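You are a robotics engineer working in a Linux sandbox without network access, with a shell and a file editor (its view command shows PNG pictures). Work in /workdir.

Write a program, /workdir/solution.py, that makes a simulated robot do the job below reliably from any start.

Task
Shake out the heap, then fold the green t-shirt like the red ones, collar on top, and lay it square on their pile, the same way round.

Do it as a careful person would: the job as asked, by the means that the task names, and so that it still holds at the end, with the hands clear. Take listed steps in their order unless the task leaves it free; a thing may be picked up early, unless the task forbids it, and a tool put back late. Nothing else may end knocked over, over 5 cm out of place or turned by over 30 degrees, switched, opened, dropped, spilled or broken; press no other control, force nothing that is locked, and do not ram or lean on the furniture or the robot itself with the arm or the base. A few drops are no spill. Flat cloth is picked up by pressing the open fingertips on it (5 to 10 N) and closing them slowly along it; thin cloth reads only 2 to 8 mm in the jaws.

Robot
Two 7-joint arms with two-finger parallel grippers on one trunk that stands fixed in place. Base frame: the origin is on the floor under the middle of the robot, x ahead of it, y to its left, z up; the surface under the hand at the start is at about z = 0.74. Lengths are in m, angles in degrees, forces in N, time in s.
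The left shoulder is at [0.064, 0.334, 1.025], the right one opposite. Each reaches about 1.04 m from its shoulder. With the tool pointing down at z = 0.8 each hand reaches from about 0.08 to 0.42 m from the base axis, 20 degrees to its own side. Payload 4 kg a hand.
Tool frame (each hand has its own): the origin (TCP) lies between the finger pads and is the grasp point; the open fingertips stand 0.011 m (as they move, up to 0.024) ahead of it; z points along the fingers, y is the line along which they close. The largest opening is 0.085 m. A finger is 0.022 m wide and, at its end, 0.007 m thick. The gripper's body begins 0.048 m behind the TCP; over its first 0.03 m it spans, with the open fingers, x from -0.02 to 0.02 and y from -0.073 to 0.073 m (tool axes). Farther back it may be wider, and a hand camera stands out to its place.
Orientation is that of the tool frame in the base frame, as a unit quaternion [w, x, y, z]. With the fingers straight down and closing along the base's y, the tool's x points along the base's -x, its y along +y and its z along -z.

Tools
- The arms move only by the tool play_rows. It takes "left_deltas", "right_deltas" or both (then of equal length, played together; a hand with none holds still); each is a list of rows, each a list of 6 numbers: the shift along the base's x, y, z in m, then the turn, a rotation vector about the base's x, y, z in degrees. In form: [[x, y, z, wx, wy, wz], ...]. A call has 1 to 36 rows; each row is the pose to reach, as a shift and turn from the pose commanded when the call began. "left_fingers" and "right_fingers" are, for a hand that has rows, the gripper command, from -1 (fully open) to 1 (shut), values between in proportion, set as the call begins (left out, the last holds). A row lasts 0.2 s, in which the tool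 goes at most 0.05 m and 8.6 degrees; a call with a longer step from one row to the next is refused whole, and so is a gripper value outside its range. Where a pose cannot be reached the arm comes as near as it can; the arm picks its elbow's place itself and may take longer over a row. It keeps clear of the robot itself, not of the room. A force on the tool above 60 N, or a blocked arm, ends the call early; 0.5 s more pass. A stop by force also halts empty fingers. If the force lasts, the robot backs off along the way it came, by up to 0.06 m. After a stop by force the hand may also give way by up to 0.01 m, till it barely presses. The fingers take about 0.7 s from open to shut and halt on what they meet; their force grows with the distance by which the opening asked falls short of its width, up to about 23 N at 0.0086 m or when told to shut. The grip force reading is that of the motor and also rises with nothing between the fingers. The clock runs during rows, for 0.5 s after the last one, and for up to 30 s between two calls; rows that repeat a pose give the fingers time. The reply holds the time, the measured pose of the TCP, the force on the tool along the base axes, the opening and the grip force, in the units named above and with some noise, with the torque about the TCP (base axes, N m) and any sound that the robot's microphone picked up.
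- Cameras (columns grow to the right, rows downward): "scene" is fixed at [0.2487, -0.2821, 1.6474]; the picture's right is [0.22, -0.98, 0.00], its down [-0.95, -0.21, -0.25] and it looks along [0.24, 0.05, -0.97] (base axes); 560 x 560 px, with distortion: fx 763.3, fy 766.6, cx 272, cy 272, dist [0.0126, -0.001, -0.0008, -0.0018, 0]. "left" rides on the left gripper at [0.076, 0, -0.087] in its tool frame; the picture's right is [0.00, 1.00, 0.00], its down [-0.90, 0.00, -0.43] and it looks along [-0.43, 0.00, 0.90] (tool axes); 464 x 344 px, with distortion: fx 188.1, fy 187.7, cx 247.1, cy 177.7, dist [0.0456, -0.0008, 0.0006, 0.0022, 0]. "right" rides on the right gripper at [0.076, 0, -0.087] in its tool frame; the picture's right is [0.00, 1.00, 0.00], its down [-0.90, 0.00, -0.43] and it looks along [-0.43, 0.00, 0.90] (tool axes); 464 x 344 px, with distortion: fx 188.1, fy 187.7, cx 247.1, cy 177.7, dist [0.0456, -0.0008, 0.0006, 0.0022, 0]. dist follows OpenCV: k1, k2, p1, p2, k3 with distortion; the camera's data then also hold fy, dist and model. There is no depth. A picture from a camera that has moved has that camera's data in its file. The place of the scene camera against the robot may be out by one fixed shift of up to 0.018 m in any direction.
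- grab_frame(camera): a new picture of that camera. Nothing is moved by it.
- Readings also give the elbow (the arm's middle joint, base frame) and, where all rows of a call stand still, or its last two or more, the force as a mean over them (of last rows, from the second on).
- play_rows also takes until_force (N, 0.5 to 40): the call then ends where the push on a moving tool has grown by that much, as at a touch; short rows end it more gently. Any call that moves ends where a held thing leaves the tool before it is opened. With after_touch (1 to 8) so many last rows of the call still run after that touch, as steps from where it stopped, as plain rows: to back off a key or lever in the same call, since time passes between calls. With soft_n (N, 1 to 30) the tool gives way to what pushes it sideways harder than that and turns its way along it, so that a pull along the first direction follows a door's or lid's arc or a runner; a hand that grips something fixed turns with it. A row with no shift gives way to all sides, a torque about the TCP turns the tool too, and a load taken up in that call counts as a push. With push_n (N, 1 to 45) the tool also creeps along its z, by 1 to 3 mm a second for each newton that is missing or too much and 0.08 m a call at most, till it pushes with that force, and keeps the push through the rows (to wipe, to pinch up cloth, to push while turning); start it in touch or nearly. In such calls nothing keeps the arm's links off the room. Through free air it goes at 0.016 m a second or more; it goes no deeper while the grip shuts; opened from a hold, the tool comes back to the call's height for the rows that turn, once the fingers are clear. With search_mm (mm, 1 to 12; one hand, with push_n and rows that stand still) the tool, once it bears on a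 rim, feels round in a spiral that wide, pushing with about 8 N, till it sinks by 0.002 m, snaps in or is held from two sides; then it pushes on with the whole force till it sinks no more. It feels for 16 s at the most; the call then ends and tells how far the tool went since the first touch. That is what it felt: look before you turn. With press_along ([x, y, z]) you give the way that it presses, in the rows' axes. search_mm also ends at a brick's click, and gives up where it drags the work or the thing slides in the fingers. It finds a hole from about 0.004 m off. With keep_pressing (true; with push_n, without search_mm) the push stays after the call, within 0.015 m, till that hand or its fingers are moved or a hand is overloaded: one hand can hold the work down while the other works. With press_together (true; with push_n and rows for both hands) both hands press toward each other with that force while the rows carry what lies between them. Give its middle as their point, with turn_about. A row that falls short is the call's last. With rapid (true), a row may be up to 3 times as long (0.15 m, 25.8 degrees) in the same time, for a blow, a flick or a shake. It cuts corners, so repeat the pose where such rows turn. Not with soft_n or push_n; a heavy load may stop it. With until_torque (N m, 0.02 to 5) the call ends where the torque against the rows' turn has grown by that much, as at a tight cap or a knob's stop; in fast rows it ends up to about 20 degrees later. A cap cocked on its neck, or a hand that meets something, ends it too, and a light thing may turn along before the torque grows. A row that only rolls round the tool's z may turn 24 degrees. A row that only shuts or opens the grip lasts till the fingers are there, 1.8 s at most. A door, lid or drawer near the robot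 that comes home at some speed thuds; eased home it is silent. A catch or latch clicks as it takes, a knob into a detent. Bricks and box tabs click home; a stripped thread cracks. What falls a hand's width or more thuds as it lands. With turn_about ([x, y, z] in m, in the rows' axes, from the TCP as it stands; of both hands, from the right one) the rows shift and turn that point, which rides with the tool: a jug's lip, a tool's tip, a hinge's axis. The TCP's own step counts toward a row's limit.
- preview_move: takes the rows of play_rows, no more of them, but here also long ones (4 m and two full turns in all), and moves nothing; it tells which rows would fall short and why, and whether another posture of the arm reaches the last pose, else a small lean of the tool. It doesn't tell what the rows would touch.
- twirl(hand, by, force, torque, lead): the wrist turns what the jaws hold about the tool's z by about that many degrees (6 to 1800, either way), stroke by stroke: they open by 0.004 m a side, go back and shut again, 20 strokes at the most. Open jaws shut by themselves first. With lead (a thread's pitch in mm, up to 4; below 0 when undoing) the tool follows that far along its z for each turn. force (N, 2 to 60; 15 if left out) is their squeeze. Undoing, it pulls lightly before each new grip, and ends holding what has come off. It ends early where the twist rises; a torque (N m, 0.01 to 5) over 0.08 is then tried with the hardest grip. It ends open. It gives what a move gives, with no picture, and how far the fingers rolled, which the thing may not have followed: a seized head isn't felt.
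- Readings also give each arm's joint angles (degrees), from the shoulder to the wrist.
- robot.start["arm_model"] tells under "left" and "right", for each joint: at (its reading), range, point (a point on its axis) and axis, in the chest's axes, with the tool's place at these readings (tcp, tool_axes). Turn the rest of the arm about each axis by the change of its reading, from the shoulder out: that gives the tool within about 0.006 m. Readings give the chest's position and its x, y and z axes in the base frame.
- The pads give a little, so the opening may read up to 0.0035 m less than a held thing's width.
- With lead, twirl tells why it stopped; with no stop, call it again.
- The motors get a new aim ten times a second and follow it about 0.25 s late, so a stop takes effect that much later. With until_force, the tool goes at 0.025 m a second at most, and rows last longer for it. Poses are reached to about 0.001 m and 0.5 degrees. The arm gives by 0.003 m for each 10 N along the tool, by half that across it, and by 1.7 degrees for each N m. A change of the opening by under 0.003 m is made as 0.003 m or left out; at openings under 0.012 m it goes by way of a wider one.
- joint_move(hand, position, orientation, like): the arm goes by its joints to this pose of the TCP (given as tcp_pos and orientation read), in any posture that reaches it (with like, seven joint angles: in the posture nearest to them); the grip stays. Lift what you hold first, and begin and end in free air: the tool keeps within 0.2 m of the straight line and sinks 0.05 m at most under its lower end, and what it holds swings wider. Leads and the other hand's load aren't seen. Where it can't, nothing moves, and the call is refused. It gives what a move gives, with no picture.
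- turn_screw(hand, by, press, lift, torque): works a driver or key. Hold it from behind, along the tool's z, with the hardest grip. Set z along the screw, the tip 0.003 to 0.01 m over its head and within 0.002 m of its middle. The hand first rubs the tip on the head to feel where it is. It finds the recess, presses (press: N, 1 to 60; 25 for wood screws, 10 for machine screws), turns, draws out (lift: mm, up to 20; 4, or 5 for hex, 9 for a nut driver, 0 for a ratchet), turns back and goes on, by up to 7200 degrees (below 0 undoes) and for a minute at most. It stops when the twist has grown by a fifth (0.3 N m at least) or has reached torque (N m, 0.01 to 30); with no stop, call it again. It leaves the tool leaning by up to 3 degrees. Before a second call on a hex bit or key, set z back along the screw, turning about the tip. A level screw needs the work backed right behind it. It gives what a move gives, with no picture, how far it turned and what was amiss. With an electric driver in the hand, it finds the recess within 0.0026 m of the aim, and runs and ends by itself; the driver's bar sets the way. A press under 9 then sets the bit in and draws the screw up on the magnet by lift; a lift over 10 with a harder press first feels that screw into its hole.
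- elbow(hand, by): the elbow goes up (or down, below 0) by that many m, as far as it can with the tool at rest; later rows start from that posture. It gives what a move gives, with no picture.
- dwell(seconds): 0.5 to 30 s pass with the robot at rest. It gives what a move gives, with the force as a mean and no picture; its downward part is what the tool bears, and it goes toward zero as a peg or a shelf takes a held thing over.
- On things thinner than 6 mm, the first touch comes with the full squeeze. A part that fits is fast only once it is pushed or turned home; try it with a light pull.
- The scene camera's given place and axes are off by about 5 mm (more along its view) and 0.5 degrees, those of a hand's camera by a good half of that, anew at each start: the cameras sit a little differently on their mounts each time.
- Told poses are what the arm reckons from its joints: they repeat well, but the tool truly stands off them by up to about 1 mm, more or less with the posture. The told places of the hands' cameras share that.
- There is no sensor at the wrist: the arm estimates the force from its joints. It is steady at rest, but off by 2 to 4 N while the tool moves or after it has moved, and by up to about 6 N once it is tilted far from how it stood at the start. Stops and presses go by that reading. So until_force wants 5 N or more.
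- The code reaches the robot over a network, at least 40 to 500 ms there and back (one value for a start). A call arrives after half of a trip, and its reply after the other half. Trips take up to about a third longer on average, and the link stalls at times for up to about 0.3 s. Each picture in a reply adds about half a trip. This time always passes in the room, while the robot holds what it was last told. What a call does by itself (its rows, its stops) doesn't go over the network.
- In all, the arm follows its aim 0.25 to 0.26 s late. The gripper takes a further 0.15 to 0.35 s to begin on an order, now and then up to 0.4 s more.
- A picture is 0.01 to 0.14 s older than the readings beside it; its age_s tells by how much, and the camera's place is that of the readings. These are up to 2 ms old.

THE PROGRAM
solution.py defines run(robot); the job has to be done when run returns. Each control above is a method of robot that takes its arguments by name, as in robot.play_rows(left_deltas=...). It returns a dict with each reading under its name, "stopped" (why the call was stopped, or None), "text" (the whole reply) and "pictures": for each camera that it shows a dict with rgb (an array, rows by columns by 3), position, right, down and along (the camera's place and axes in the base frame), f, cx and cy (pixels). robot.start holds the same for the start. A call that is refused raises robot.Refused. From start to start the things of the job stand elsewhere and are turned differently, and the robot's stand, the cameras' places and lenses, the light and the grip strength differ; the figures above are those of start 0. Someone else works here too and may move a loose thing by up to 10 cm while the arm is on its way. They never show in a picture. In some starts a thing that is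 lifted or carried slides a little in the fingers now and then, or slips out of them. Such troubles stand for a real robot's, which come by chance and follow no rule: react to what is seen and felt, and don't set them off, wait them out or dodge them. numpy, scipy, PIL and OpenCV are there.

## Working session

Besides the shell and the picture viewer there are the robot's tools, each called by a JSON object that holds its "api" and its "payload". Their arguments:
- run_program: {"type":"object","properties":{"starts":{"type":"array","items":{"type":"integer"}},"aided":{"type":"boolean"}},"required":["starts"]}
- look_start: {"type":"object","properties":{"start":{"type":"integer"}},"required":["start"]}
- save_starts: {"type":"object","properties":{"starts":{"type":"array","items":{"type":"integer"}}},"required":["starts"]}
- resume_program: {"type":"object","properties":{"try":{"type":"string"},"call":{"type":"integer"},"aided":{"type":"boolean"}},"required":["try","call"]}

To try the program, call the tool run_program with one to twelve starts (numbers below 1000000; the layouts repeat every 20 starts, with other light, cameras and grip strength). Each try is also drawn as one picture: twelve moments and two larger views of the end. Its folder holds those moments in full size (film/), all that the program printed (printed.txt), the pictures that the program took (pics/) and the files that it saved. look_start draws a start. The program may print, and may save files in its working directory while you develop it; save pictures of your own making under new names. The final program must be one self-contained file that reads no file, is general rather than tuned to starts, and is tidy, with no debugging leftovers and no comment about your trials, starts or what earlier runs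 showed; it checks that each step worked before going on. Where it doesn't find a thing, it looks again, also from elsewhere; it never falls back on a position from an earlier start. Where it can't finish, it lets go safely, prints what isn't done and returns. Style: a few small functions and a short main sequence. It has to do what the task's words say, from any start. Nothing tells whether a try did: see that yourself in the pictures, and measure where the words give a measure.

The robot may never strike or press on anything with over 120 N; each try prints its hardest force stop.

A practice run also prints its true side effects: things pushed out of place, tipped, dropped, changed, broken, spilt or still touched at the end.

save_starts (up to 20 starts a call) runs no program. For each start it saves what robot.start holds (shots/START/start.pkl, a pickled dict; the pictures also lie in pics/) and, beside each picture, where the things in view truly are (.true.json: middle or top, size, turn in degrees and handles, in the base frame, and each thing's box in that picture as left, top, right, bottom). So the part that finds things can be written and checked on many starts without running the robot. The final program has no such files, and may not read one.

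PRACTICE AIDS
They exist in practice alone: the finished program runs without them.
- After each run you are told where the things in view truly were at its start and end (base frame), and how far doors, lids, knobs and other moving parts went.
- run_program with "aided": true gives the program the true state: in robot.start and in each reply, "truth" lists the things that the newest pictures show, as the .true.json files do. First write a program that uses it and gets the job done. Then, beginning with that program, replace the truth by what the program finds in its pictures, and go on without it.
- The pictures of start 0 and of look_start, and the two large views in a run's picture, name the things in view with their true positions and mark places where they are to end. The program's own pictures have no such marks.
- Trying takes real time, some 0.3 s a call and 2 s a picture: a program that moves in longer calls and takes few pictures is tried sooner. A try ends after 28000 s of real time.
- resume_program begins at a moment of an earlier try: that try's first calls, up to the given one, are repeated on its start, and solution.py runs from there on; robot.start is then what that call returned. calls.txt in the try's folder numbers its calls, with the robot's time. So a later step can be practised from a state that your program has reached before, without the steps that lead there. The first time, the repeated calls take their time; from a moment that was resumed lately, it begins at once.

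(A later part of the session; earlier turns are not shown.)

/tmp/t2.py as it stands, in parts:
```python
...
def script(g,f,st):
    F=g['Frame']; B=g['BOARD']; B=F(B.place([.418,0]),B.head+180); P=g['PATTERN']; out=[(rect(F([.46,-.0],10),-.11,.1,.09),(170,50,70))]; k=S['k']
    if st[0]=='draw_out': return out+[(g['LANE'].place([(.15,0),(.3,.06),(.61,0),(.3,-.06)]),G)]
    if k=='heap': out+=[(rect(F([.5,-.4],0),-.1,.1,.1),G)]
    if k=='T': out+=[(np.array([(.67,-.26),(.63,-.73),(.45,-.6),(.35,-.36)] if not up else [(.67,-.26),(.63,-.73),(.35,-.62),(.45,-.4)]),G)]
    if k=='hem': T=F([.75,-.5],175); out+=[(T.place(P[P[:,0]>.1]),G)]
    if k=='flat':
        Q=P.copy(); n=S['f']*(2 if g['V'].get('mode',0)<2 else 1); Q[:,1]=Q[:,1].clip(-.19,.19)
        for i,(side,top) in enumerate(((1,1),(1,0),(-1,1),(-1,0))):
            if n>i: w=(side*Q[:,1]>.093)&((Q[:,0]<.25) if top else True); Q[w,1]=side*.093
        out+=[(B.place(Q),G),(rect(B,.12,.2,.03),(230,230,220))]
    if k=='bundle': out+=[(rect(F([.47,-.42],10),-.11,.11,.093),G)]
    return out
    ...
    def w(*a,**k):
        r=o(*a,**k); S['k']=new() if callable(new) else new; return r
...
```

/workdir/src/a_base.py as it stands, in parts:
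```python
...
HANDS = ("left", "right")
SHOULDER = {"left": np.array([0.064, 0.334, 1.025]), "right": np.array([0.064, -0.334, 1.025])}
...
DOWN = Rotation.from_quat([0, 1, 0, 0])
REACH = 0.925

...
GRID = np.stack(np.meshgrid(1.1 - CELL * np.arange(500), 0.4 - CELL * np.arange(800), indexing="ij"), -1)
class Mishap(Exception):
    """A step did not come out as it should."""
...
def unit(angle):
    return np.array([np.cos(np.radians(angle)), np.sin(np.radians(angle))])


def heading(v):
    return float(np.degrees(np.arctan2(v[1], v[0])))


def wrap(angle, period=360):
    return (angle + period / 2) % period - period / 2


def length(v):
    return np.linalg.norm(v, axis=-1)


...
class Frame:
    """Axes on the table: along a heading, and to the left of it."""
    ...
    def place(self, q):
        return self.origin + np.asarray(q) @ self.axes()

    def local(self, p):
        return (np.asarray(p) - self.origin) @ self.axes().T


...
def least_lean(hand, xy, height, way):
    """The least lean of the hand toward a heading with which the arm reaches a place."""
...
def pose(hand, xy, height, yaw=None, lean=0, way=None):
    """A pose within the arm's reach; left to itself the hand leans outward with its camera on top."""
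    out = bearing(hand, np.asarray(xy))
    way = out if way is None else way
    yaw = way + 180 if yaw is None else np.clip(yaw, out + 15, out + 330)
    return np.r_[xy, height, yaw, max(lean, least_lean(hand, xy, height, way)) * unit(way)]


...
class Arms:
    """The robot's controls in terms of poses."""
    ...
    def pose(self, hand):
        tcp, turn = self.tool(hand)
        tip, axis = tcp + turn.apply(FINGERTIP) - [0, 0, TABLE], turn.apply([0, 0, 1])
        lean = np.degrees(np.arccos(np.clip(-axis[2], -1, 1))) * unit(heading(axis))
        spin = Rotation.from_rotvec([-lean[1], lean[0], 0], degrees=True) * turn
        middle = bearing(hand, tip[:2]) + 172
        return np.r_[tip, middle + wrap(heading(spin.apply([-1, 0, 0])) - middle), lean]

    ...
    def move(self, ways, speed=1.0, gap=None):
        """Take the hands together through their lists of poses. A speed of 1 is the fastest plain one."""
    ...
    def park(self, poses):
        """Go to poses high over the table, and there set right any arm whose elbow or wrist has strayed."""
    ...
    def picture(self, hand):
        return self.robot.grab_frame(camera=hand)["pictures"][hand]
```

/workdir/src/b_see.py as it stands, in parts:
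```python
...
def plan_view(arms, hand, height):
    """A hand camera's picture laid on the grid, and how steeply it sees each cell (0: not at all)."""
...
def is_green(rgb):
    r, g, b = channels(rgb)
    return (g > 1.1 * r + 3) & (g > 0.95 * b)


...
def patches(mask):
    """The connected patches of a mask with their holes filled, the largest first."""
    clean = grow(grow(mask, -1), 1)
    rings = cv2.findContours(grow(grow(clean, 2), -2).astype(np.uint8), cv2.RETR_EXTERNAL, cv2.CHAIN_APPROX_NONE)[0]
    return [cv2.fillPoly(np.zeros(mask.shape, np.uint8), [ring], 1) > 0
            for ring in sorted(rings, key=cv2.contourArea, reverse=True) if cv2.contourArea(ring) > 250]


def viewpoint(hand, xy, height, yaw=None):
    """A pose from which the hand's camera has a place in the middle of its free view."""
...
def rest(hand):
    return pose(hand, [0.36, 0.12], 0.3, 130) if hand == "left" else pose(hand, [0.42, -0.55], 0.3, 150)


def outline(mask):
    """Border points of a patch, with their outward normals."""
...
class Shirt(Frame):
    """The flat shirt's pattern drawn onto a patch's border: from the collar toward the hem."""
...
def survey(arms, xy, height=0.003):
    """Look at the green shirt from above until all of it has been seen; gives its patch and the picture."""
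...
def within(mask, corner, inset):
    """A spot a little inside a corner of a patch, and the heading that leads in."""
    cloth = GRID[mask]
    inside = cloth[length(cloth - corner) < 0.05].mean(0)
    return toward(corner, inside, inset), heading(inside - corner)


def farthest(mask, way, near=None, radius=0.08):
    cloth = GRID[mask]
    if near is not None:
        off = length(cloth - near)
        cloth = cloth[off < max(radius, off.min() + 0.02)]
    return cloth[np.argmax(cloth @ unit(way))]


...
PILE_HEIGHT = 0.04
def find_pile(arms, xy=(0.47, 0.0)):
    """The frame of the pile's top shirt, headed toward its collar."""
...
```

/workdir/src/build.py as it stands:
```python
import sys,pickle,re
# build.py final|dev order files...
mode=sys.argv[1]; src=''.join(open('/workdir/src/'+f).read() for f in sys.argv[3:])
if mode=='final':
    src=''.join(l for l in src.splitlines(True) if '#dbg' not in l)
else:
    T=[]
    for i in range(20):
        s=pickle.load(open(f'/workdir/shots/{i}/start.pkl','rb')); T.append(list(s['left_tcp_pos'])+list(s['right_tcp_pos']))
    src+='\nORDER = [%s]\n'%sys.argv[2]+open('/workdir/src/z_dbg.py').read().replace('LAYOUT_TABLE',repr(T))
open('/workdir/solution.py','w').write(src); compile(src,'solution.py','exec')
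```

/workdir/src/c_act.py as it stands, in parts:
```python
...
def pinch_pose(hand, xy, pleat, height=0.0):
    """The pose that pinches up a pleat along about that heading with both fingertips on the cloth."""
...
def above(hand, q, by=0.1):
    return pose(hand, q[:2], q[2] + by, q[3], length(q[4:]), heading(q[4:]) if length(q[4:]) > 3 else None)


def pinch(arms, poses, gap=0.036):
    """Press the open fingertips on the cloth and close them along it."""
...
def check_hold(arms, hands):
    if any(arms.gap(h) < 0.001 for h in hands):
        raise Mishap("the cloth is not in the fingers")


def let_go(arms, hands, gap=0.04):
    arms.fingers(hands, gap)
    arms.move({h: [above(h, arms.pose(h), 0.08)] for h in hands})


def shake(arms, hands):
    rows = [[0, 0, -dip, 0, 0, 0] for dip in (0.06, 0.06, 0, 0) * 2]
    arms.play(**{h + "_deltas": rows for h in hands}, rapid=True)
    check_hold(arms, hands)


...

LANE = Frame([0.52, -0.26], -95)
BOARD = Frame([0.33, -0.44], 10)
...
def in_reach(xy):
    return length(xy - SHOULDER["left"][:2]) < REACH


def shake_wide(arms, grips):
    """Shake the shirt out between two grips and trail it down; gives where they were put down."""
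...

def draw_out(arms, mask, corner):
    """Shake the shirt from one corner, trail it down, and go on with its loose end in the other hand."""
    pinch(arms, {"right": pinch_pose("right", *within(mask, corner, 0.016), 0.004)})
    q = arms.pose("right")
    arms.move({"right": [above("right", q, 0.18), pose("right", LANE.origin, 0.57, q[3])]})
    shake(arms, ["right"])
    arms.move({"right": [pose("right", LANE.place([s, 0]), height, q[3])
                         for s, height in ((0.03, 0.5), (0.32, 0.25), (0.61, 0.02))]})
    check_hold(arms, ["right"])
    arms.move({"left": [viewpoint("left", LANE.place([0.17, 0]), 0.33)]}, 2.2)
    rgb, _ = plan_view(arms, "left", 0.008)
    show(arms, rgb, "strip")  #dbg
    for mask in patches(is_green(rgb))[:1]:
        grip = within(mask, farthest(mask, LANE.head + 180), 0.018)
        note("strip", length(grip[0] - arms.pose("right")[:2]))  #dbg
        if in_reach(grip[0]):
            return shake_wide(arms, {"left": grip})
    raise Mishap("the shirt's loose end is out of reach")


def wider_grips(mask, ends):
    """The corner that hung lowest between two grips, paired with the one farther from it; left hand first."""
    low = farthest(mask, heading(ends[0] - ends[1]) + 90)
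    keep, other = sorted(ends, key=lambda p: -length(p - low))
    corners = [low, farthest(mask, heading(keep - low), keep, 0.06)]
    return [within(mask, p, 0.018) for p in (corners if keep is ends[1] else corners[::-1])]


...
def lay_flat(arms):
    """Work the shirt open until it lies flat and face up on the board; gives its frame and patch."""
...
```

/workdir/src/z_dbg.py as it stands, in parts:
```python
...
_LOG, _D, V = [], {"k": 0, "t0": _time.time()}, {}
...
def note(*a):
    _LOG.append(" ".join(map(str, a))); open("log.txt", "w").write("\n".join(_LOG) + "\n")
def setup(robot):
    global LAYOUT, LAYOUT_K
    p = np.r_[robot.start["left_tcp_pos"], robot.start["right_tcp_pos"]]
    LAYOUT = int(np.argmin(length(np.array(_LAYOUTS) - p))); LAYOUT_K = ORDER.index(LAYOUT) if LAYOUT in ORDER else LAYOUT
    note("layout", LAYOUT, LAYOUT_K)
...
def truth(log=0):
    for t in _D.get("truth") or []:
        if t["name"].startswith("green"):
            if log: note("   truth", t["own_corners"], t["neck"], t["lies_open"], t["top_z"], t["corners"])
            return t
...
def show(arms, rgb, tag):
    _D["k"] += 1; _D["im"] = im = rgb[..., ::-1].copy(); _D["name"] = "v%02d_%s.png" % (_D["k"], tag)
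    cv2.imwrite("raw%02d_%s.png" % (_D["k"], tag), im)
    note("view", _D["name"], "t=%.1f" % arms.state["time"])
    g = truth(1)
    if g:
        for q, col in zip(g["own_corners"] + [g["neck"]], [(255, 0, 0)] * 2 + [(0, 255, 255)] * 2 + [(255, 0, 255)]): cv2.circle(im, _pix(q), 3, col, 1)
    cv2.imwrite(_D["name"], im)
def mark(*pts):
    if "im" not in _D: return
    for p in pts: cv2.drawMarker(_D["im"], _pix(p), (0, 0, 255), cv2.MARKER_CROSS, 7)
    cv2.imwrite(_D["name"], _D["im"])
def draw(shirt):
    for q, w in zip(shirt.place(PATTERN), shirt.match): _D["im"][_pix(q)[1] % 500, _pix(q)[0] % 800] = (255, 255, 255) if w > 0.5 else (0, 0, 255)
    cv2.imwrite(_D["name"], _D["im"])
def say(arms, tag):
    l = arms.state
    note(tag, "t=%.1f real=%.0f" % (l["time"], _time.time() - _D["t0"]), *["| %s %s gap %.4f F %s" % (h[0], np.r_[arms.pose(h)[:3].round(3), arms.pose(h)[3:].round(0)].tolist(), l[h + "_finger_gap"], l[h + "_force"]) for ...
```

View /tmp/a.png

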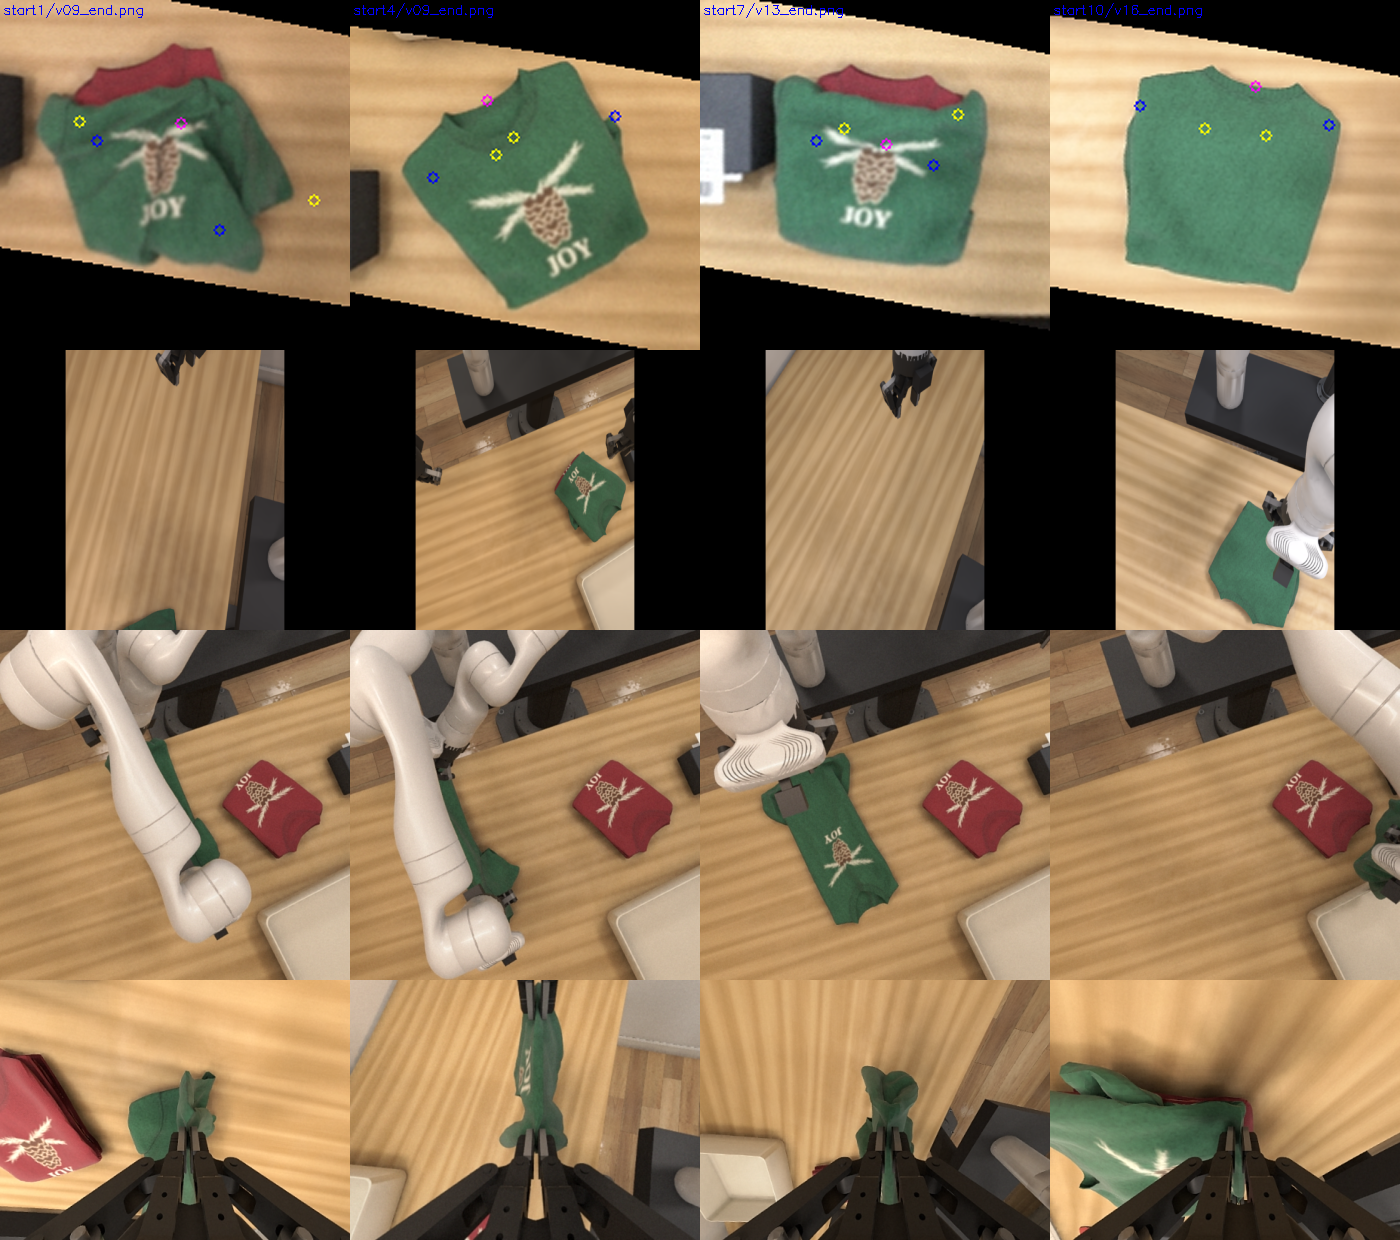

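```bash
cd /workdir; R0=170 R1=440 C0=280 C1=660 COLS=6 python dev/tv.py 0.6 015 0,1,2,3,4,5,6,7,8,9,10,11 strip; cp /tmp/a.png /tmp/b.png; python dev/tv.py 0.5 015 6,7,8,9,10,11 survey
```

```text
(no output)
```

View /tmp/b.png

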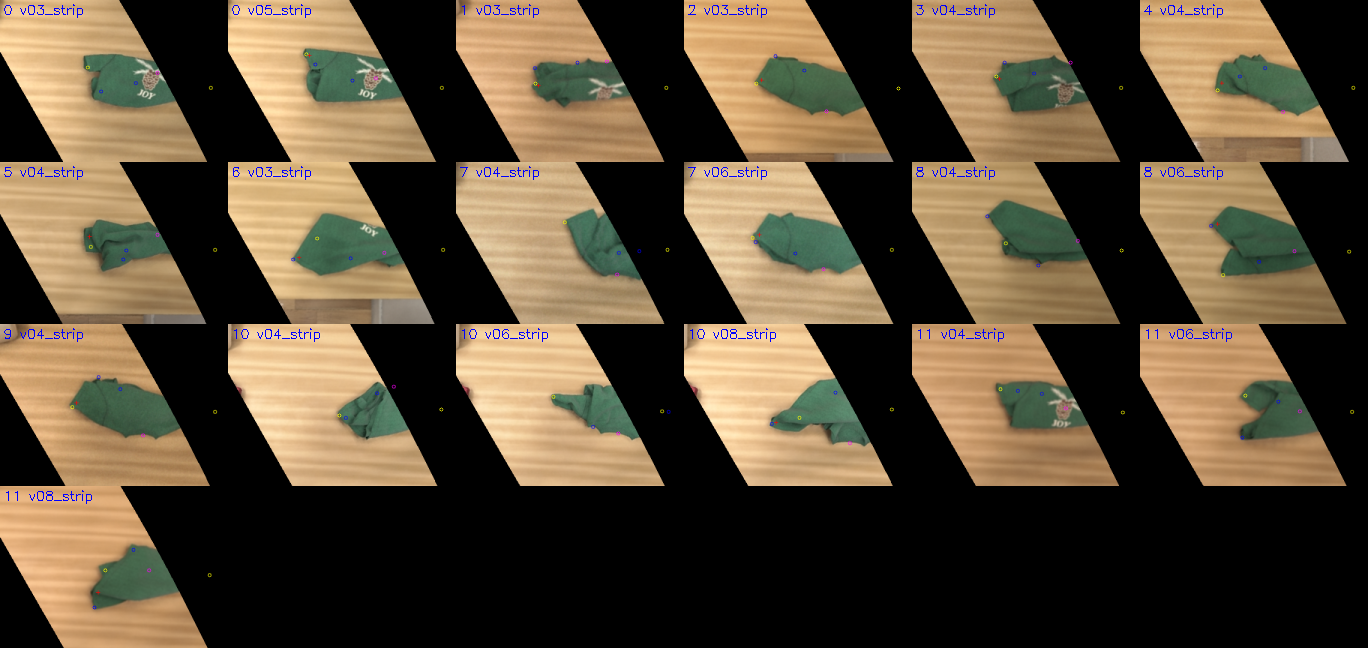

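View /tmp/a.png

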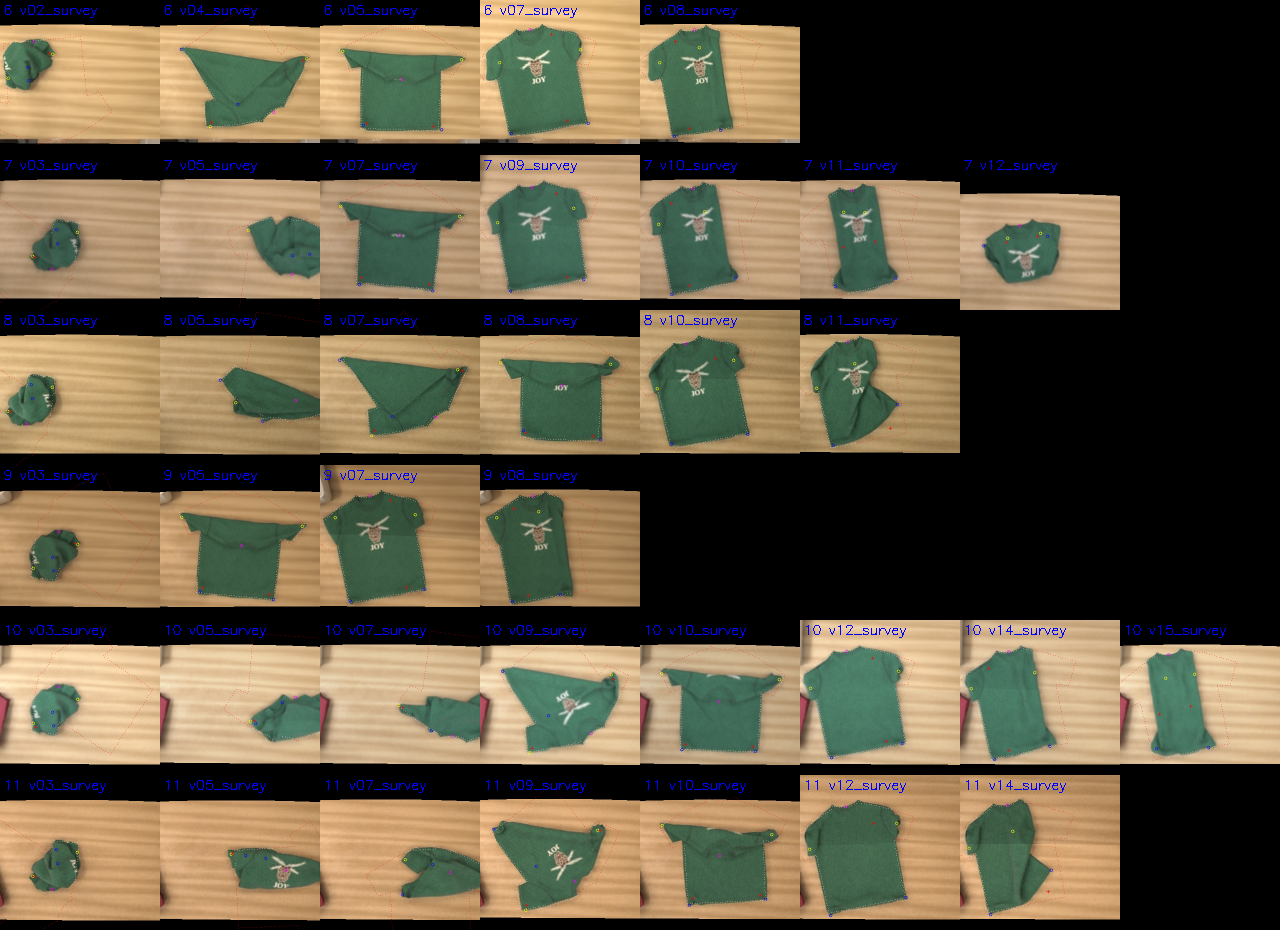

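```bash
cd /workdir/src; python - <<'E'
s=open('c_act.py').read()
s=s.replace("LANE = Frame([0.52, -0.26], -95)","LANE = Frame([0.5, -0.26], -99)")
a=s.index('def draw_out'); b=s.index('def wider_grips')
s=s[:a]+'''def draw_out(arms, mask, corner):
    """Shake the shirt from one corner, trail it down, and go on with its loose end in the other hand."""
    pinch(arms, {"right": pinch_pose("right", *within(mask, corner, 0.016), 0.004)})
    for run in (0.6, 0.53):
        q = arms.pose("right")
        arms.move({"left": [rest("left")], "right": [above("right", q, 0.18)]})
        arms.move({"right": [pose("right", LANE.origin, 0.57, q[3])]})
        shake(arms, ["right"])
        arms.move({"right": [pose("right", LANE.place([s * run, 0]), height, q[3])
                             for s, height in ((0.05, 0.5), (0.52, 0.25), (1, 0.02))]})
        check_hold(arms, ["right"])
        arms.move({"left": [viewpoint("left", LANE.place([0.17, 0]), 0.33)]}, 2.2)
        rgb, _ = plan_view(arms, "left", 0.008)
        show(arms, rgb, "strip")  #dbg
        for mask in patches(is_green(rgb))[:1]:
            grip = within(mask, farthest(mask, LANE.head + 180), 0.018)
            note("strip", length(grip[0] - arms.pose("right")[:2]), length(grip[0] - SHOULDER["left"][:2]))  #dbg
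            if in_reach(grip[0]):
                return shake_wide(arms, {"left": grip})
    raise Mishap("the shirt's loose end is out of reach")


'''+s[b:]
open('c_act.py','w').write(s)
s=open('a_base.py').read()
s=s.replace("REACH = 0.925","REACH = 0.94")
open('a_base.py','w').write(s)
E
cat > d_exp.py <<'E'


# ---------------------------------------------------------------- folding

WIDTH, LENGTH, SPACING = 0.186, 0.226, 0.13


def stroke(arms, inward, flap, end):
    """Lift what is held until the flap beyond it hangs, and lay it back so that the flap goes under."""
    height, ways = flap + 0.02, {}
    for hand, (xy, extra, tilt) in end.items():
        q = arms.pose(hand)
        lean = (tilt, heading(q[4:])) if length(q[4:]) > 3 else ()
        ways[hand] = [pose(hand, xy + inward * s, z, q[3], *lean)
                      for s, z in ((0.35 * height, 0.5 * height), (1.1 * height, height), (0, 0.008 + extra))]
    arms.move({h: w[:2] for h, w in ways.items()}); say(arms, "up"); arms.picture(list(end)[0])
    arms.move({h: w[2:] for h, w in ways.items()}, 0.7); say(arms, "down"); arms.picture(list(end)[0])
    let_go(arms, list(end), 0.03)


def pair(frame, d, height):
    """Both hands side by side across a folded strip, leaning so as to keep clear of each other."""
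    left, right = frame.place([d, SPACING / 2]), frame.place([d, -SPACING / 2])
    poses = {"left": pose("left", left, height, frame.head + 90, 12, frame.head - 90),
             "right": pose("right", right, height, frame.head + 90)}
    if length(poses["left"][4:]) < 24:
        poses["right"][4:] += (24 - length(poses["left"][4:])) * unit(frame.head + 90)
    return poses


def carry_pair(arms, stops, speed=1.0):
    poses = [pair(*stop) for stop in stops]
    arms.move({h: [q[h] for q in poses] for h in HANDS}, speed)
    check_hold(arms, HANDS)


def run(robot):
    try: job(robot)
    except Mishap as e: note("MISHAP end", e)


def track(shirt, mask):
    p, n = outline(mask)
    return Shirt(shirt.origin, shirt.head, cKDTree(np.c_[p, 0.02 * n]), GRID[mask][::20])


def profile(shirt, mask):
    q = shirt.local(GRID[mask])
    note("edge", *[np.array([1000 * (side * q[abs(q[:, 0] - d) < 0.01, 1]).max(initial=0) for d in np.arange(0.05, 0.41, 0.05)]).round().astype(int) for side in (1, -1)])


def job(robot):
    arms = Arms(robot); setup(robot)
    V.update(mode=LAYOUT_K % 4, limit=150, any=1)
    note(V)
    pile = find_pile(arms); say(arms, "pile")
    try: shirt, mask = lay_flat(arms)
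    except SystemError: return
    where = BOARD.place([0.2, 0])
    W = WIDTH / 2; mode = V["mode"]
    def look():
        m, _ = survey(arms, where); draw(shirt); profile(shirt, m); return m
    for side in (1, -1):
        inward = unit(shirt.head - 90 * side)
        q = shirt.local(GRID[mask]) * [1, side]
        flap = q[:, 1].max() - W
        at = lambda d, a: shirt.place([d, side * a])
        def tuck():
            pinch(arms, {"right": pinch_pose("right", at(0.385, W - 0.005), shirt.head)}, 0.032)
            stroke(arms, inward, 0.055, {"right": (at(0.385, W - 0.012), 0, 0)})
            return look()
        if mode == 1: mask = tuck()
        a, way = W - (0.012, 0.025, 0.012, 0.028)[mode], wrap(shirt.head + 90)
        d, pull = (0.397, 0.39, 0.397, 0.403)[mode], (0.018, 0.005, 0.008, 0.01)[mode]
        left = pose("left", at(d, a), 0.002, lean=least_lean("left", at(d, a), 0.05, way), way=way)
        pinch(arms, {"left": left, "right": pinch_pose("right", at(0.06, W + 0.003), shirt.head)}, 0.022 if mode == 3 else 0.032)
        stroke(arms, inward, flap, {"left": (at(d + pull, a + 0.003), 0.007, 33 if side < 0 else 0), "right": (at(0.06, W - 0.005), 0, 0)})
        mask = look()
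        if mode == 2: mask = tuck()
    strip = Frame(shirt.origin, shirt.head - 180)
    q = strip.local(GRID[mask]); top = np.percentile(q[:, 0], 99.8); q = q[abs(q[:, 0] - top + 0.14) < 0.1]
    strip = Frame(strip.place([top, (q[:, 1].min() + q[:, 1].max()) / 2]), strip.head); note("strip", strip.origin, strip.head, np.ptp(q[:, 1]), top)
    d = -LENGTH
    pinch(arms, pair(strip, d, 0.004), 0.036)
    L = LENGTH - 0.018
    carry_pair(arms, [(strip, d, 0.12), (strip, d, L + 0.09)])
    say(arms, "hung"); arms.picture("left"); arms.picture("right"); truth(1)
    goal, top = pile, PILE_HEIGHT
    carry_pair(arms, [(goal, 0.14, L + 0.09)])
    carry_pair(arms, [(goal, 0.14, top + L + 0.01), (goal, -0.1145 + 0.016, top + 0.016)], 0.7)
    say(arms, "laid"); arms.picture("right"); arms.picture("left")
    let_go(arms, HANDS, 0.035)
    arms.park({"left": viewpoint("left", pile.origin, 0.42, 170), "right": rest("right")})
    rgb = plan_view(arms, "left", 0.048)[0]
    show(arms, rgb, "end"); mark(*pile.place(np.array([(1, 1), (1, -1), (-1, 1), (-1, -1)]) * [0.1145, 0.0945])); arms.picture("scene"); say(arms, "end")
    for m in patches(is_green(rgb))[:1]:
        q = pile.local(GRID[m]); note("result", (1000 * np.r_[q.min(0) + [0.1145, 0.0945], q.max(0) - [0.1145, 0.0945]]).round())
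E
python build.py dev 0,1,2,3,4,5,6,7,8,9,10,11 a_base.py b_see.py c_act.py d_exp.py; sed -i "s/n=S\['f'\]\*(2 if g\['V'\].get('mode',0)<2 else 1)/n=S['f']*(2 if g['V'].get('mode',0) in (0,3) else 1)/" /tmp/t2.py; for n in 0 1 2 3; do echo == $n; python /tmp/t2.py $n | grep -v "^near"; done
```

```text
== 0
dry ok 100.85000000000004
== 1
dry ok 122.35000000000001
== 2
dry ok 122.35000000000001
== 3
dry ok 100.85000000000004
```

{"api": "run_program", "payload": {"starts": [0,1,2,3,4,5,6,7,8,9,10,11], "aided": true}}

```text
start 0: the program ran to its end; ended at 166 s after 83 calls; force stops 0; side effects: none; picture: runs/016_start0/film.png
truly, at the start (base frame, m): green t-shirt middle [0.492, -0.402, 0.77], its own corners (two of the hem, then the upper outer ends) [[0.562, -0.394, 0.742], [0.507, -0.401, 0.741], [0.455, -0.301, 0.741], [0.551, -0.478, 0.741]], the middle of its top edge [0.405, -0.376, 0.744], 20% lying open; folded red t-shirt middle [0.497, -0.013, 0.771], turned -83.0 degrees; folded red t-shirt middle [0.509, -0.004, 0.75], turned -86.0 degrees
truly, at the end (base frame, m): green t-shirt middle [0.507, -0.007, 0.783], its own corners (two of the hem, then the upper outer ends) [[0.53, 0.1, 0.743], [0.566, -0.082, 0.783], [0.62, -0.067, 0.779], [0.516, 0.122, 0.741]], the middle of its top edge [0.63, 0.001, 0.767], 41% lying open; folded red t-shirt middle [0.497, -0.013, 0.771], turned -83.0 degrees; folded red t-shirt middle [0.509, -0.004, 0.75], turned -86.0 degrees; address label middle [0.408, 0.26, 0.815], turned -90.0 degrees
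truly, parts that move: red mailer right inner wall turns from 90 (shut) to 0 (open) degrees: 0 at the start, 0 to 0 on the way, 0 at the end; red mailer right wall top turns from 90 (shut) to 0 (open) degrees: 0 at the start, 0 to 0 on the way, 0 at the end

start 1: the program ran to its end; ended at 161 s after 82 calls; force stops 0; side effects: shirt is still touched; picture: runs/016_start1/film.png
truly, at the start (base frame, m): green t-shirt middle [0.491, -0.403, 0.77], its own corners (two of the hem, then the upper outer ends) [[0.562, -0.395, 0.742], [0.507, -0.401, 0.741], [0.455, -0.301, 0.741], [0.551, -0.478, 0.741]], the middle of its top edge [0.405, -0.376, 0.744], 20% lying open; folded red t-shirt middle [0.429, 0.011, 0.771], turned -70.0 degrees; folded red t-shirt middle [0.437, 0.021, 0.75], turned -73.0 degrees; address label middle [0.408, 0.26, 0.815], turned -90.0 degrees; label feeder middle [0.451, 0.26, 0.777], turned -90.0 degrees
truly, at the end (base frame, m): green t-shirt middle [0.512, -0.396, 0.749], its own corners (two of the hem, then the upper outer ends) [[0.304, -0.383, 0.757], [0.327, -0.496, 0.742], [0.611, -0.381, 0.741], [0.537, -0.26, 0.741]], the middle of its top edge [0.708, -0.369, 0.742], 57% lying open; shirt basket middle [0.814, 0.003, 0.782], turned -80.0 degrees; folded red t-shirt middle [0.437, 0.021, 0.75], turned -73.0 degrees
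truly, parts that move: red mailer right inner wall turns from 90 (shut) to 0 (open) degrees: 0 at the start, 0 to 0 on the way, 0 at the end; red mailer right wall top turns from 90 (shut) to 0 (open) degrees: 0 at the start, 0 to 0 on the way, 0 at the end

start 2: the program ran to its end; ended at 226 s after 123 calls; force stops 0; side effects: none; picture: runs/016_start2/film.png
truly, at the start (base frame, m): green t-shirt middle [0.559, -0.327, 0.77], its own corners (two of the hem, then the upper outer ends) [[0.488, -0.335, 0.742], [0.543, -0.329, 0.741], [0.595, -0.429, 0.741], [0.499, -0.252, 0.741]], the middle of its top edge [0.645, -0.354, 0.744], 20% lying open; folded red t-shirt middle [0.489, 0.053, 0.771], turned -90.0 degrees; folded red t-shirt middle [0.499, 0.055, 0.75], turned -93.0 degrees; address label middle [0.458, 0.31, 0.815], turned -90.0 degrees; label feeder middle [0.501, 0.31, 0.777], turned -90.0 degrees; shirt basket middle [0.844, 0.08, 0.782], turned -83.0 degrees
truly, at the end (base frame, m): green t-shirt middle [0.49, 0.04, 0.793], its own corners (two of the hem, then the upper outer ends) [[0.561, 0.129, 0.793], [0.528, -0.046, 0.761], [0.581, -0.009, 0.783], [0.561, 0.073, 0.787]], the middle of its top edge [0.608, 0.061, 0.776], 33% lying open; folded red t-shirt middle [0.489, 0.053, 0.771], turned -90.0 degrees; folded red t-shirt middle [0.499, 0.055, 0.75], turned -93.0 degrees; address label middle [0.458, 0.31, 0.815], turned -90.0 degrees

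start 3: the program ran to its end; ended at 163 s after 83 calls; force stops 0; side effects: none; picture: runs/016_start3/film.png
truly, at the start (base frame, m): green t-shirt middle [0.491, -0.303, 0.77], its own corners (two of the hem, then the upper outer ends) [[0.562, -0.295, 0.742], [0.507, -0.301, 0.741], [0.455, -0.201, 0.741], [0.551, -0.378, 0.741]], the middle of its top edge [0.405, -0.276, 0.744], 20% lying open; folded red t-shirt middle [0.46, 0.074, 0.771], turned -97.0 degrees; folded red t-shirt middle [0.47, 0.071, 0.75], turned -99.0 degrees
truly, at the end (base frame, m): green t-shirt middle [0.474, 0.067, 0.794], its own corners (two of the hem, then the upper outer ends) [[0.503, 0.144, 0.791], [0.515, -0.022, 0.783], [0.526, -0.044, 0.759], [0.538, 0.126, 0.789]], the middle of its top edge [0.602, 0.081, 0.774], 35% lying open; folded red t-shirt middle [0.46, 0.074, 0.771], turned -97.0 degrees; folded red t-shirt middle [0.47, 0.071, 0.75], turned -99.0 degrees

start 4: the program ran to its end; ended at 158 s after 83 calls; force stops 0; side effects: none; picture: runs/016_start4/film.png
truly, at the start (base frame, m): green t-shirt middle [0.609, -0.427, 0.77], its own corners (two of the hem, then the upper outer ends) [[0.538, -0.435, 0.742], [0.593, -0.429, 0.741], [0.645, -0.529, 0.741], [0.549, -0.352, 0.741]], the middle of its top edge [0.695, -0.454, 0.744], 20% lying open; folded red t-shirt middle [0.58, -0.047, 0.771], turned -62.0 degrees; folded red t-shirt middle [0.586, -0.043, 0.75], turned -64.0 degrees; address label middle [0.508, 0.21, 0.815], turned -90.0 degrees; label feeder middle [0.551, 0.21, 0.777], turned -90.0 degrees
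truly, at the end (base frame, m): green t-shirt middle [0.573, -0.034, 0.783], its own corners (two of the hem, then the upper outer ends) [[0.545, 0.094, 0.744], [0.665, -0.063, 0.79], [0.658, -0.036, 0.785], [0.573, 0.09, 0.741]], the middle of its top edge [0.691, 0.008, 0.77], 39% lying open; address label middle [0.508, 0.21, 0.815], turned -90.0 degrees; folded red t-shirt middle [0.58, -0.047, 0.771], turned -62.0 degrees; folded red t-shirt middle [0.586, -0.043, 0.75], turned -64.0 degrees
truly, parts that move: red mailer right inner wall turns from 90 (shut) to 0 (open) degrees: 0 at the start, 0 to 0 on the way, 0 at the end; red mailer right wall top turns from 90 (shut) to 0 (open) degrees: 0 at the start, 0 to 0 on the way, 0 at the end; red mailer right front ear turns from 90 (shut) to 0 (open) degrees: -0 at the start, -0 to -0 on the way, -0 at the end; red mailer right outer wall turns from 90 (shut) to 0 (open) degrees: -0 at the start, -0 to -0 on the way, -0 at the end

start 5: the program ran to its end; ended at 195 s after 110 calls; force stops 0; side effects: none; picture: runs/016_start5/film.png
truly, at the start (base frame, m): green t-shirt middle [0.559, -0.277, 0.77], its own corners (two of the hem, then the upper outer ends) [[0.488, -0.285, 0.742], [0.543, -0.279, 0.741], [0.595, -0.379, 0.741], [0.499, -0.202, 0.741]], the middle of its top edge [0.645, -0.304, 0.744], 20% lying open; folded red t-shirt middle [0.485, 0.101, 0.771], turned -75.0 degrees; folded red t-shirt middle [0.495, 0.113, 0.75], turned -78.0 degrees; address label middle [0.458, 0.36, 0.815], turned -90.0 degrees
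truly, at the end (base frame, m): green t-shirt middle [0.492, 0.106, 0.793], its own corners (two of the hem, then the upper outer ends) [[0.538, 0.217, 0.78], [0.543, 0.026, 0.789], [0.597, 0.106, 0.783], [0.583, 0.159, 0.783]], the middle of its top edge [0.592, 0.151, 0.777], 34% lying open; folded red t-shirt middle [0.485, 0.101, 0.771], turned -75.0 degrees; folded red t-shirt middle [0.495, 0.113, 0.75], turned -78.0 degrees; address label middle [0.458, 0.36, 0.815], turned -90.0 degrees
truly, parts that move: red mailer right inner wall turns from 90 (shut) to 0 (open) degrees: 0 at the start, 0 to 0 on the way, 0 at the end

start 6: the program ran to its end; ended at 245 s after 120 calls; force stops 0; side effects: none; picture: runs/016_start6/film.png
truly, at the start (base frame, m): green t-shirt middle [0.609, -0.277, 0.77], its own corners (two of the hem, then the upper outer ends) [[0.538, -0.285, 0.742], [0.593, -0.279, 0.741], [0.645, -0.379, 0.741], [0.549, -0.202, 0.741]], the middle of its top edge [0.695, -0.304, 0.744], 20% lying open; folded red t-shirt middle [0.493, 0.029, 0.771], turned -65.0 degrees; folded red t-shirt middle [0.5, 0.035, 0.75], turned -68.0 degrees
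truly, at the end (base frame, m): green t-shirt middle [0.504, 0.01, 0.795], its own corners (two of the hem, then the upper outer ends) [[0.564, 0.152, 0.785], [0.573, -0.019, 0.796], [0.572, 0.001, 0.784], [0.524, 0.077, 0.787]], the middle of its top edge [0.601, 0.071, 0.785], 32% lying open; folded red t-shirt middle [0.493, 0.029, 0.771], turned -65.0 degrees; folded red t-shirt middle [0.5, 0.035, 0.75], turned -68.0 degrees

start 7: the program ran to its end; ended at 107 s after 45 calls; force stops 0; side effects: shirt is still touched; picture: runs/016_start7/film.png
truly, at the start (base frame, m): green t-shirt middle [0.491, -0.403, 0.77], its own corners (two of the hem, then the upper outer ends) [[0.562, -0.395, 0.742], [0.507, -0.401, 0.741], [0.455, -0.301, 0.741], [0.551, -0.478, 0.741]], the middle of its top edge [0.405, -0.376, 0.744], 20% lying open; folded red t-shirt middle [0.408, 0.059, 0.771], turned -96.0 degrees; address label middle [0.408, 0.26, 0.815], turned -90.0 degrees; label feeder middle [0.451, 0.26, 0.777], turned -90.0 degrees
truly, at the end (base frame, m): green t-shirt middle [0.524, -0.405, 0.745], its own corners (two of the hem, then the upper outer ends) [[0.323, -0.294, 0.751], [0.38, -0.582, 0.742], [0.648, -0.577, 0.749], [0.565, -0.241, 0.741]], the middle of its top edge [0.716, -0.368, 0.742], 85% lying open
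truly, parts that move: red mailer right inner wall turns from 90 (shut) to 0 (open) degrees: 0 at the start, 0 to 0 on the way, 0 at the end; red mailer right wall top turns from 90 (shut) to 0 (open) degrees: 0 at the start, 0 to 0 on the way, 0 at the end

start 8: the program ran to its end; ended at 253 s after 116 calls; force stops 0; side effects: none; picture: runs/016_start8/film.png
truly, at the start (base frame, m): green t-shirt middle [0.492, -0.302, 0.77], its own corners (two of the hem, then the upper outer ends) [[0.562, -0.294, 0.742], [0.507, -0.301, 0.741], [0.455, -0.201, 0.741], [0.551, -0.378, 0.741]], the middle of its top edge [0.405, -0.276, 0.744], 20% lying open; folded red t-shirt middle [0.435, 0.06, 0.771], turned -100.0 degrees; folded red t-shirt middle [0.445, 0.057, 0.75], turned -102.0 degrees; address label middle [0.408, 0.36, 0.815], turned -90.0 degrees
truly, at the end (base frame, m): green t-shirt middle [0.436, 0.074, 0.789], its own corners (two of the hem, then the upper outer ends) [[0.475, -0.063, 0.771], [0.482, 0.16, 0.742], [0.508, 0.127, 0.788], [0.504, 0.024, 0.787]], the middle of its top edge [0.556, 0.056, 0.779], 36% lying open; folded red t-shirt middle [0.435, 0.06, 0.771], turned -100.0 degrees; folded red t-shirt middle [0.445, 0.057, 0.75], turned -102.0 degrees
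truly, parts that move: red mailer right inner wall turns from 90 (shut) to 0 (open) degrees: 0 at the start, 0 to 0 on the way, 0 at the end; red mailer right wall top turns from 90 (shut) to 0 (open) degrees: 0 at the start, 0 to 0 on the way, 0 at the end; red mailer right outer wall turns from 90 (shut) to 0 (open) degrees: -0 at the start, -0 to -0 on the way, -0 at the end

start 9: the program ran to its end; ended at 261 s after 113 calls; force stops 0; side effects: none; picture: runs/016_start9/film.png
truly, at the start (base frame, m): green t-shirt middle [0.509, -0.377, 0.77], its own corners (two of the hem, then the upper outer ends) [[0.438, -0.385, 0.742], [0.493, -0.379, 0.741], [0.545, -0.479, 0.741], [0.449, -0.302, 0.741]], the middle of its top edge [0.595, -0.404, 0.744], 20% lying open; folded red t-shirt middle [0.377, -0.014, 0.771], turned -65.0 degrees; folded red t-shirt middle [0.385, -0.008, 0.75], turned -68.0 degrees; shirt basket middle [0.801, -0.035, 0.782], turned -76.0 degrees; label feeder middle [0.451, 0.26, 0.777], turned -90.0 degrees
truly, at the end (base frame, m): green t-shirt middle [0.383, -0.011, 0.795], its own corners (two of the hem, then the upper outer ends) [[0.429, 0.099, 0.782], [0.438, -0.014, 0.793], [0.481, -0.022, 0.783], [0.436, 0.1, 0.783]], the middle of its top edge [0.49, 0.028, 0.771], 32% lying open; folded red t-shirt middle [0.377, -0.014, 0.771], turned -65.0 degrees; folded red t-shirt middle [0.385, -0.008, 0.75], turned -68.0 degrees
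truly, parts that move: red mailer right inner wall turns from 90 (shut) to 0 (open) degrees: 0 at the start, 0 to 0 on the way, 0 at the end; red mailer right wall top turns from 90 (shut) to 0 (open) degrees: 0 at the start, 0 to 0 on the way, 0 at the end

start 10: the program ran to its end; ended at 158 s after 57 calls; force stops 0; side effects: none; picture: runs/016_start10/film.png
truly, at the start (base frame, m): green t-shirt middle [0.509, -0.377, 0.77], its own corners (two of the hem, then the upper outer ends) [[0.438, -0.385, 0.742], [0.493, -0.379, 0.741], [0.545, -0.479, 0.741], [0.449, -0.302, 0.741]], the middle of its top edge [0.595, -0.404, 0.744], 20% lying open; folded red t-shirt middle [0.465, -0.105, 0.771], turned -99.0 degrees; folded red t-shirt middle [0.475, -0.108, 0.75], turned -102.0 degrees; address label middle [0.408, 0.26, 0.815], turned -90.0 degrees; label feeder middle [0.451, 0.26, 0.777], turned -90.0 degrees
truly, at the end (base frame, m): green t-shirt middle [0.532, -0.486, 0.749], its own corners (two of the hem, then the upper outer ends) [[0.358, -0.646, 0.75], [0.335, -0.353, 0.742], [0.658, -0.254, 0.752], [0.631, -0.654, 0.746]], the middle of its top edge [0.516, -0.466, 0.746], 65% lying open; label feeder middle [0.451, 0.26, 0.777], turned -90.0 degrees; folded red t-shirt middle [0.465, -0.105, 0.771], turned -99.0 degrees; folded red t-shirt middle [0.475, -0.108, 0.75], turned -102.0 degrees
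truly, parts that move: red mailer right inner wall turns from 90 (shut) to 0 (open) degrees: 0 at the start, 0 to 0 on the way, 0 at the end; red mailer right wall top turns from 90 (shut) to 0 (open) degrees: 0 at the start, 0 to 0 on the way, 0 at the end

start 11: the program ran to its end; ended at 120 s after 58 calls; force stops 0; side effects: shirt is still touched; picture: runs/016_start11/film.png
truly, at the start (base frame, m): green t-shirt middle [0.492, -0.402, 0.77], its own corners (two of the hem, then the upper outer ends) [[0.562, -0.394, 0.742], [0.507, -0.401, 0.741], [0.455, -0.301, 0.741], [0.551, -0.478, 0.741]], the middle of its top edge [0.405, -0.376, 0.744], 20% lying open; folded red t-shirt middle [0.419, -0.084, 0.771], turned -69.0 degrees; folded red t-shirt middle [0.427, -0.076, 0.75], turned -72.0 degrees; address label middle [0.408, 0.26, 0.815], turned -90.0 degrees; label feeder middle [0.451, 0.26, 0.777], turned -90.0 degrees; shirt basket middle [0.83, 0.048, 0.782], turned -91.0 degrees
truly, at the end (base frame, m): green t-shirt middle [0.511, -0.362, 0.756], its own corners (two of the hem, then the upper outer ends) [[0.29, -0.217, 0.742], [0.301, -0.389, 0.765], [0.594, -0.557, 0.746], [0.618, -0.23, 0.741]], the middle of its top edge [0.706, -0.403, 0.742], 71% lying open; folded red t-shirt middle [0.419, -0.084, 0.771], turned -69.0 degrees; folded red t-shirt middle [0.427, -0.076, 0.75], turned -72.0 degrees; shirt basket middle [0.83, 0.048, 0.782], turned -91.0 degrees
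truly, parts that move: red mailer right inner wall turns from 90 (shut) to 0 (open) degrees: 0 at the start, 0 to 0 on the way, 0 at the end; red mailer right wall top turns from 90 (shut) to 0 (open) degrees: 0 at the start, 0 to 0 on the way, 0 at the end
```

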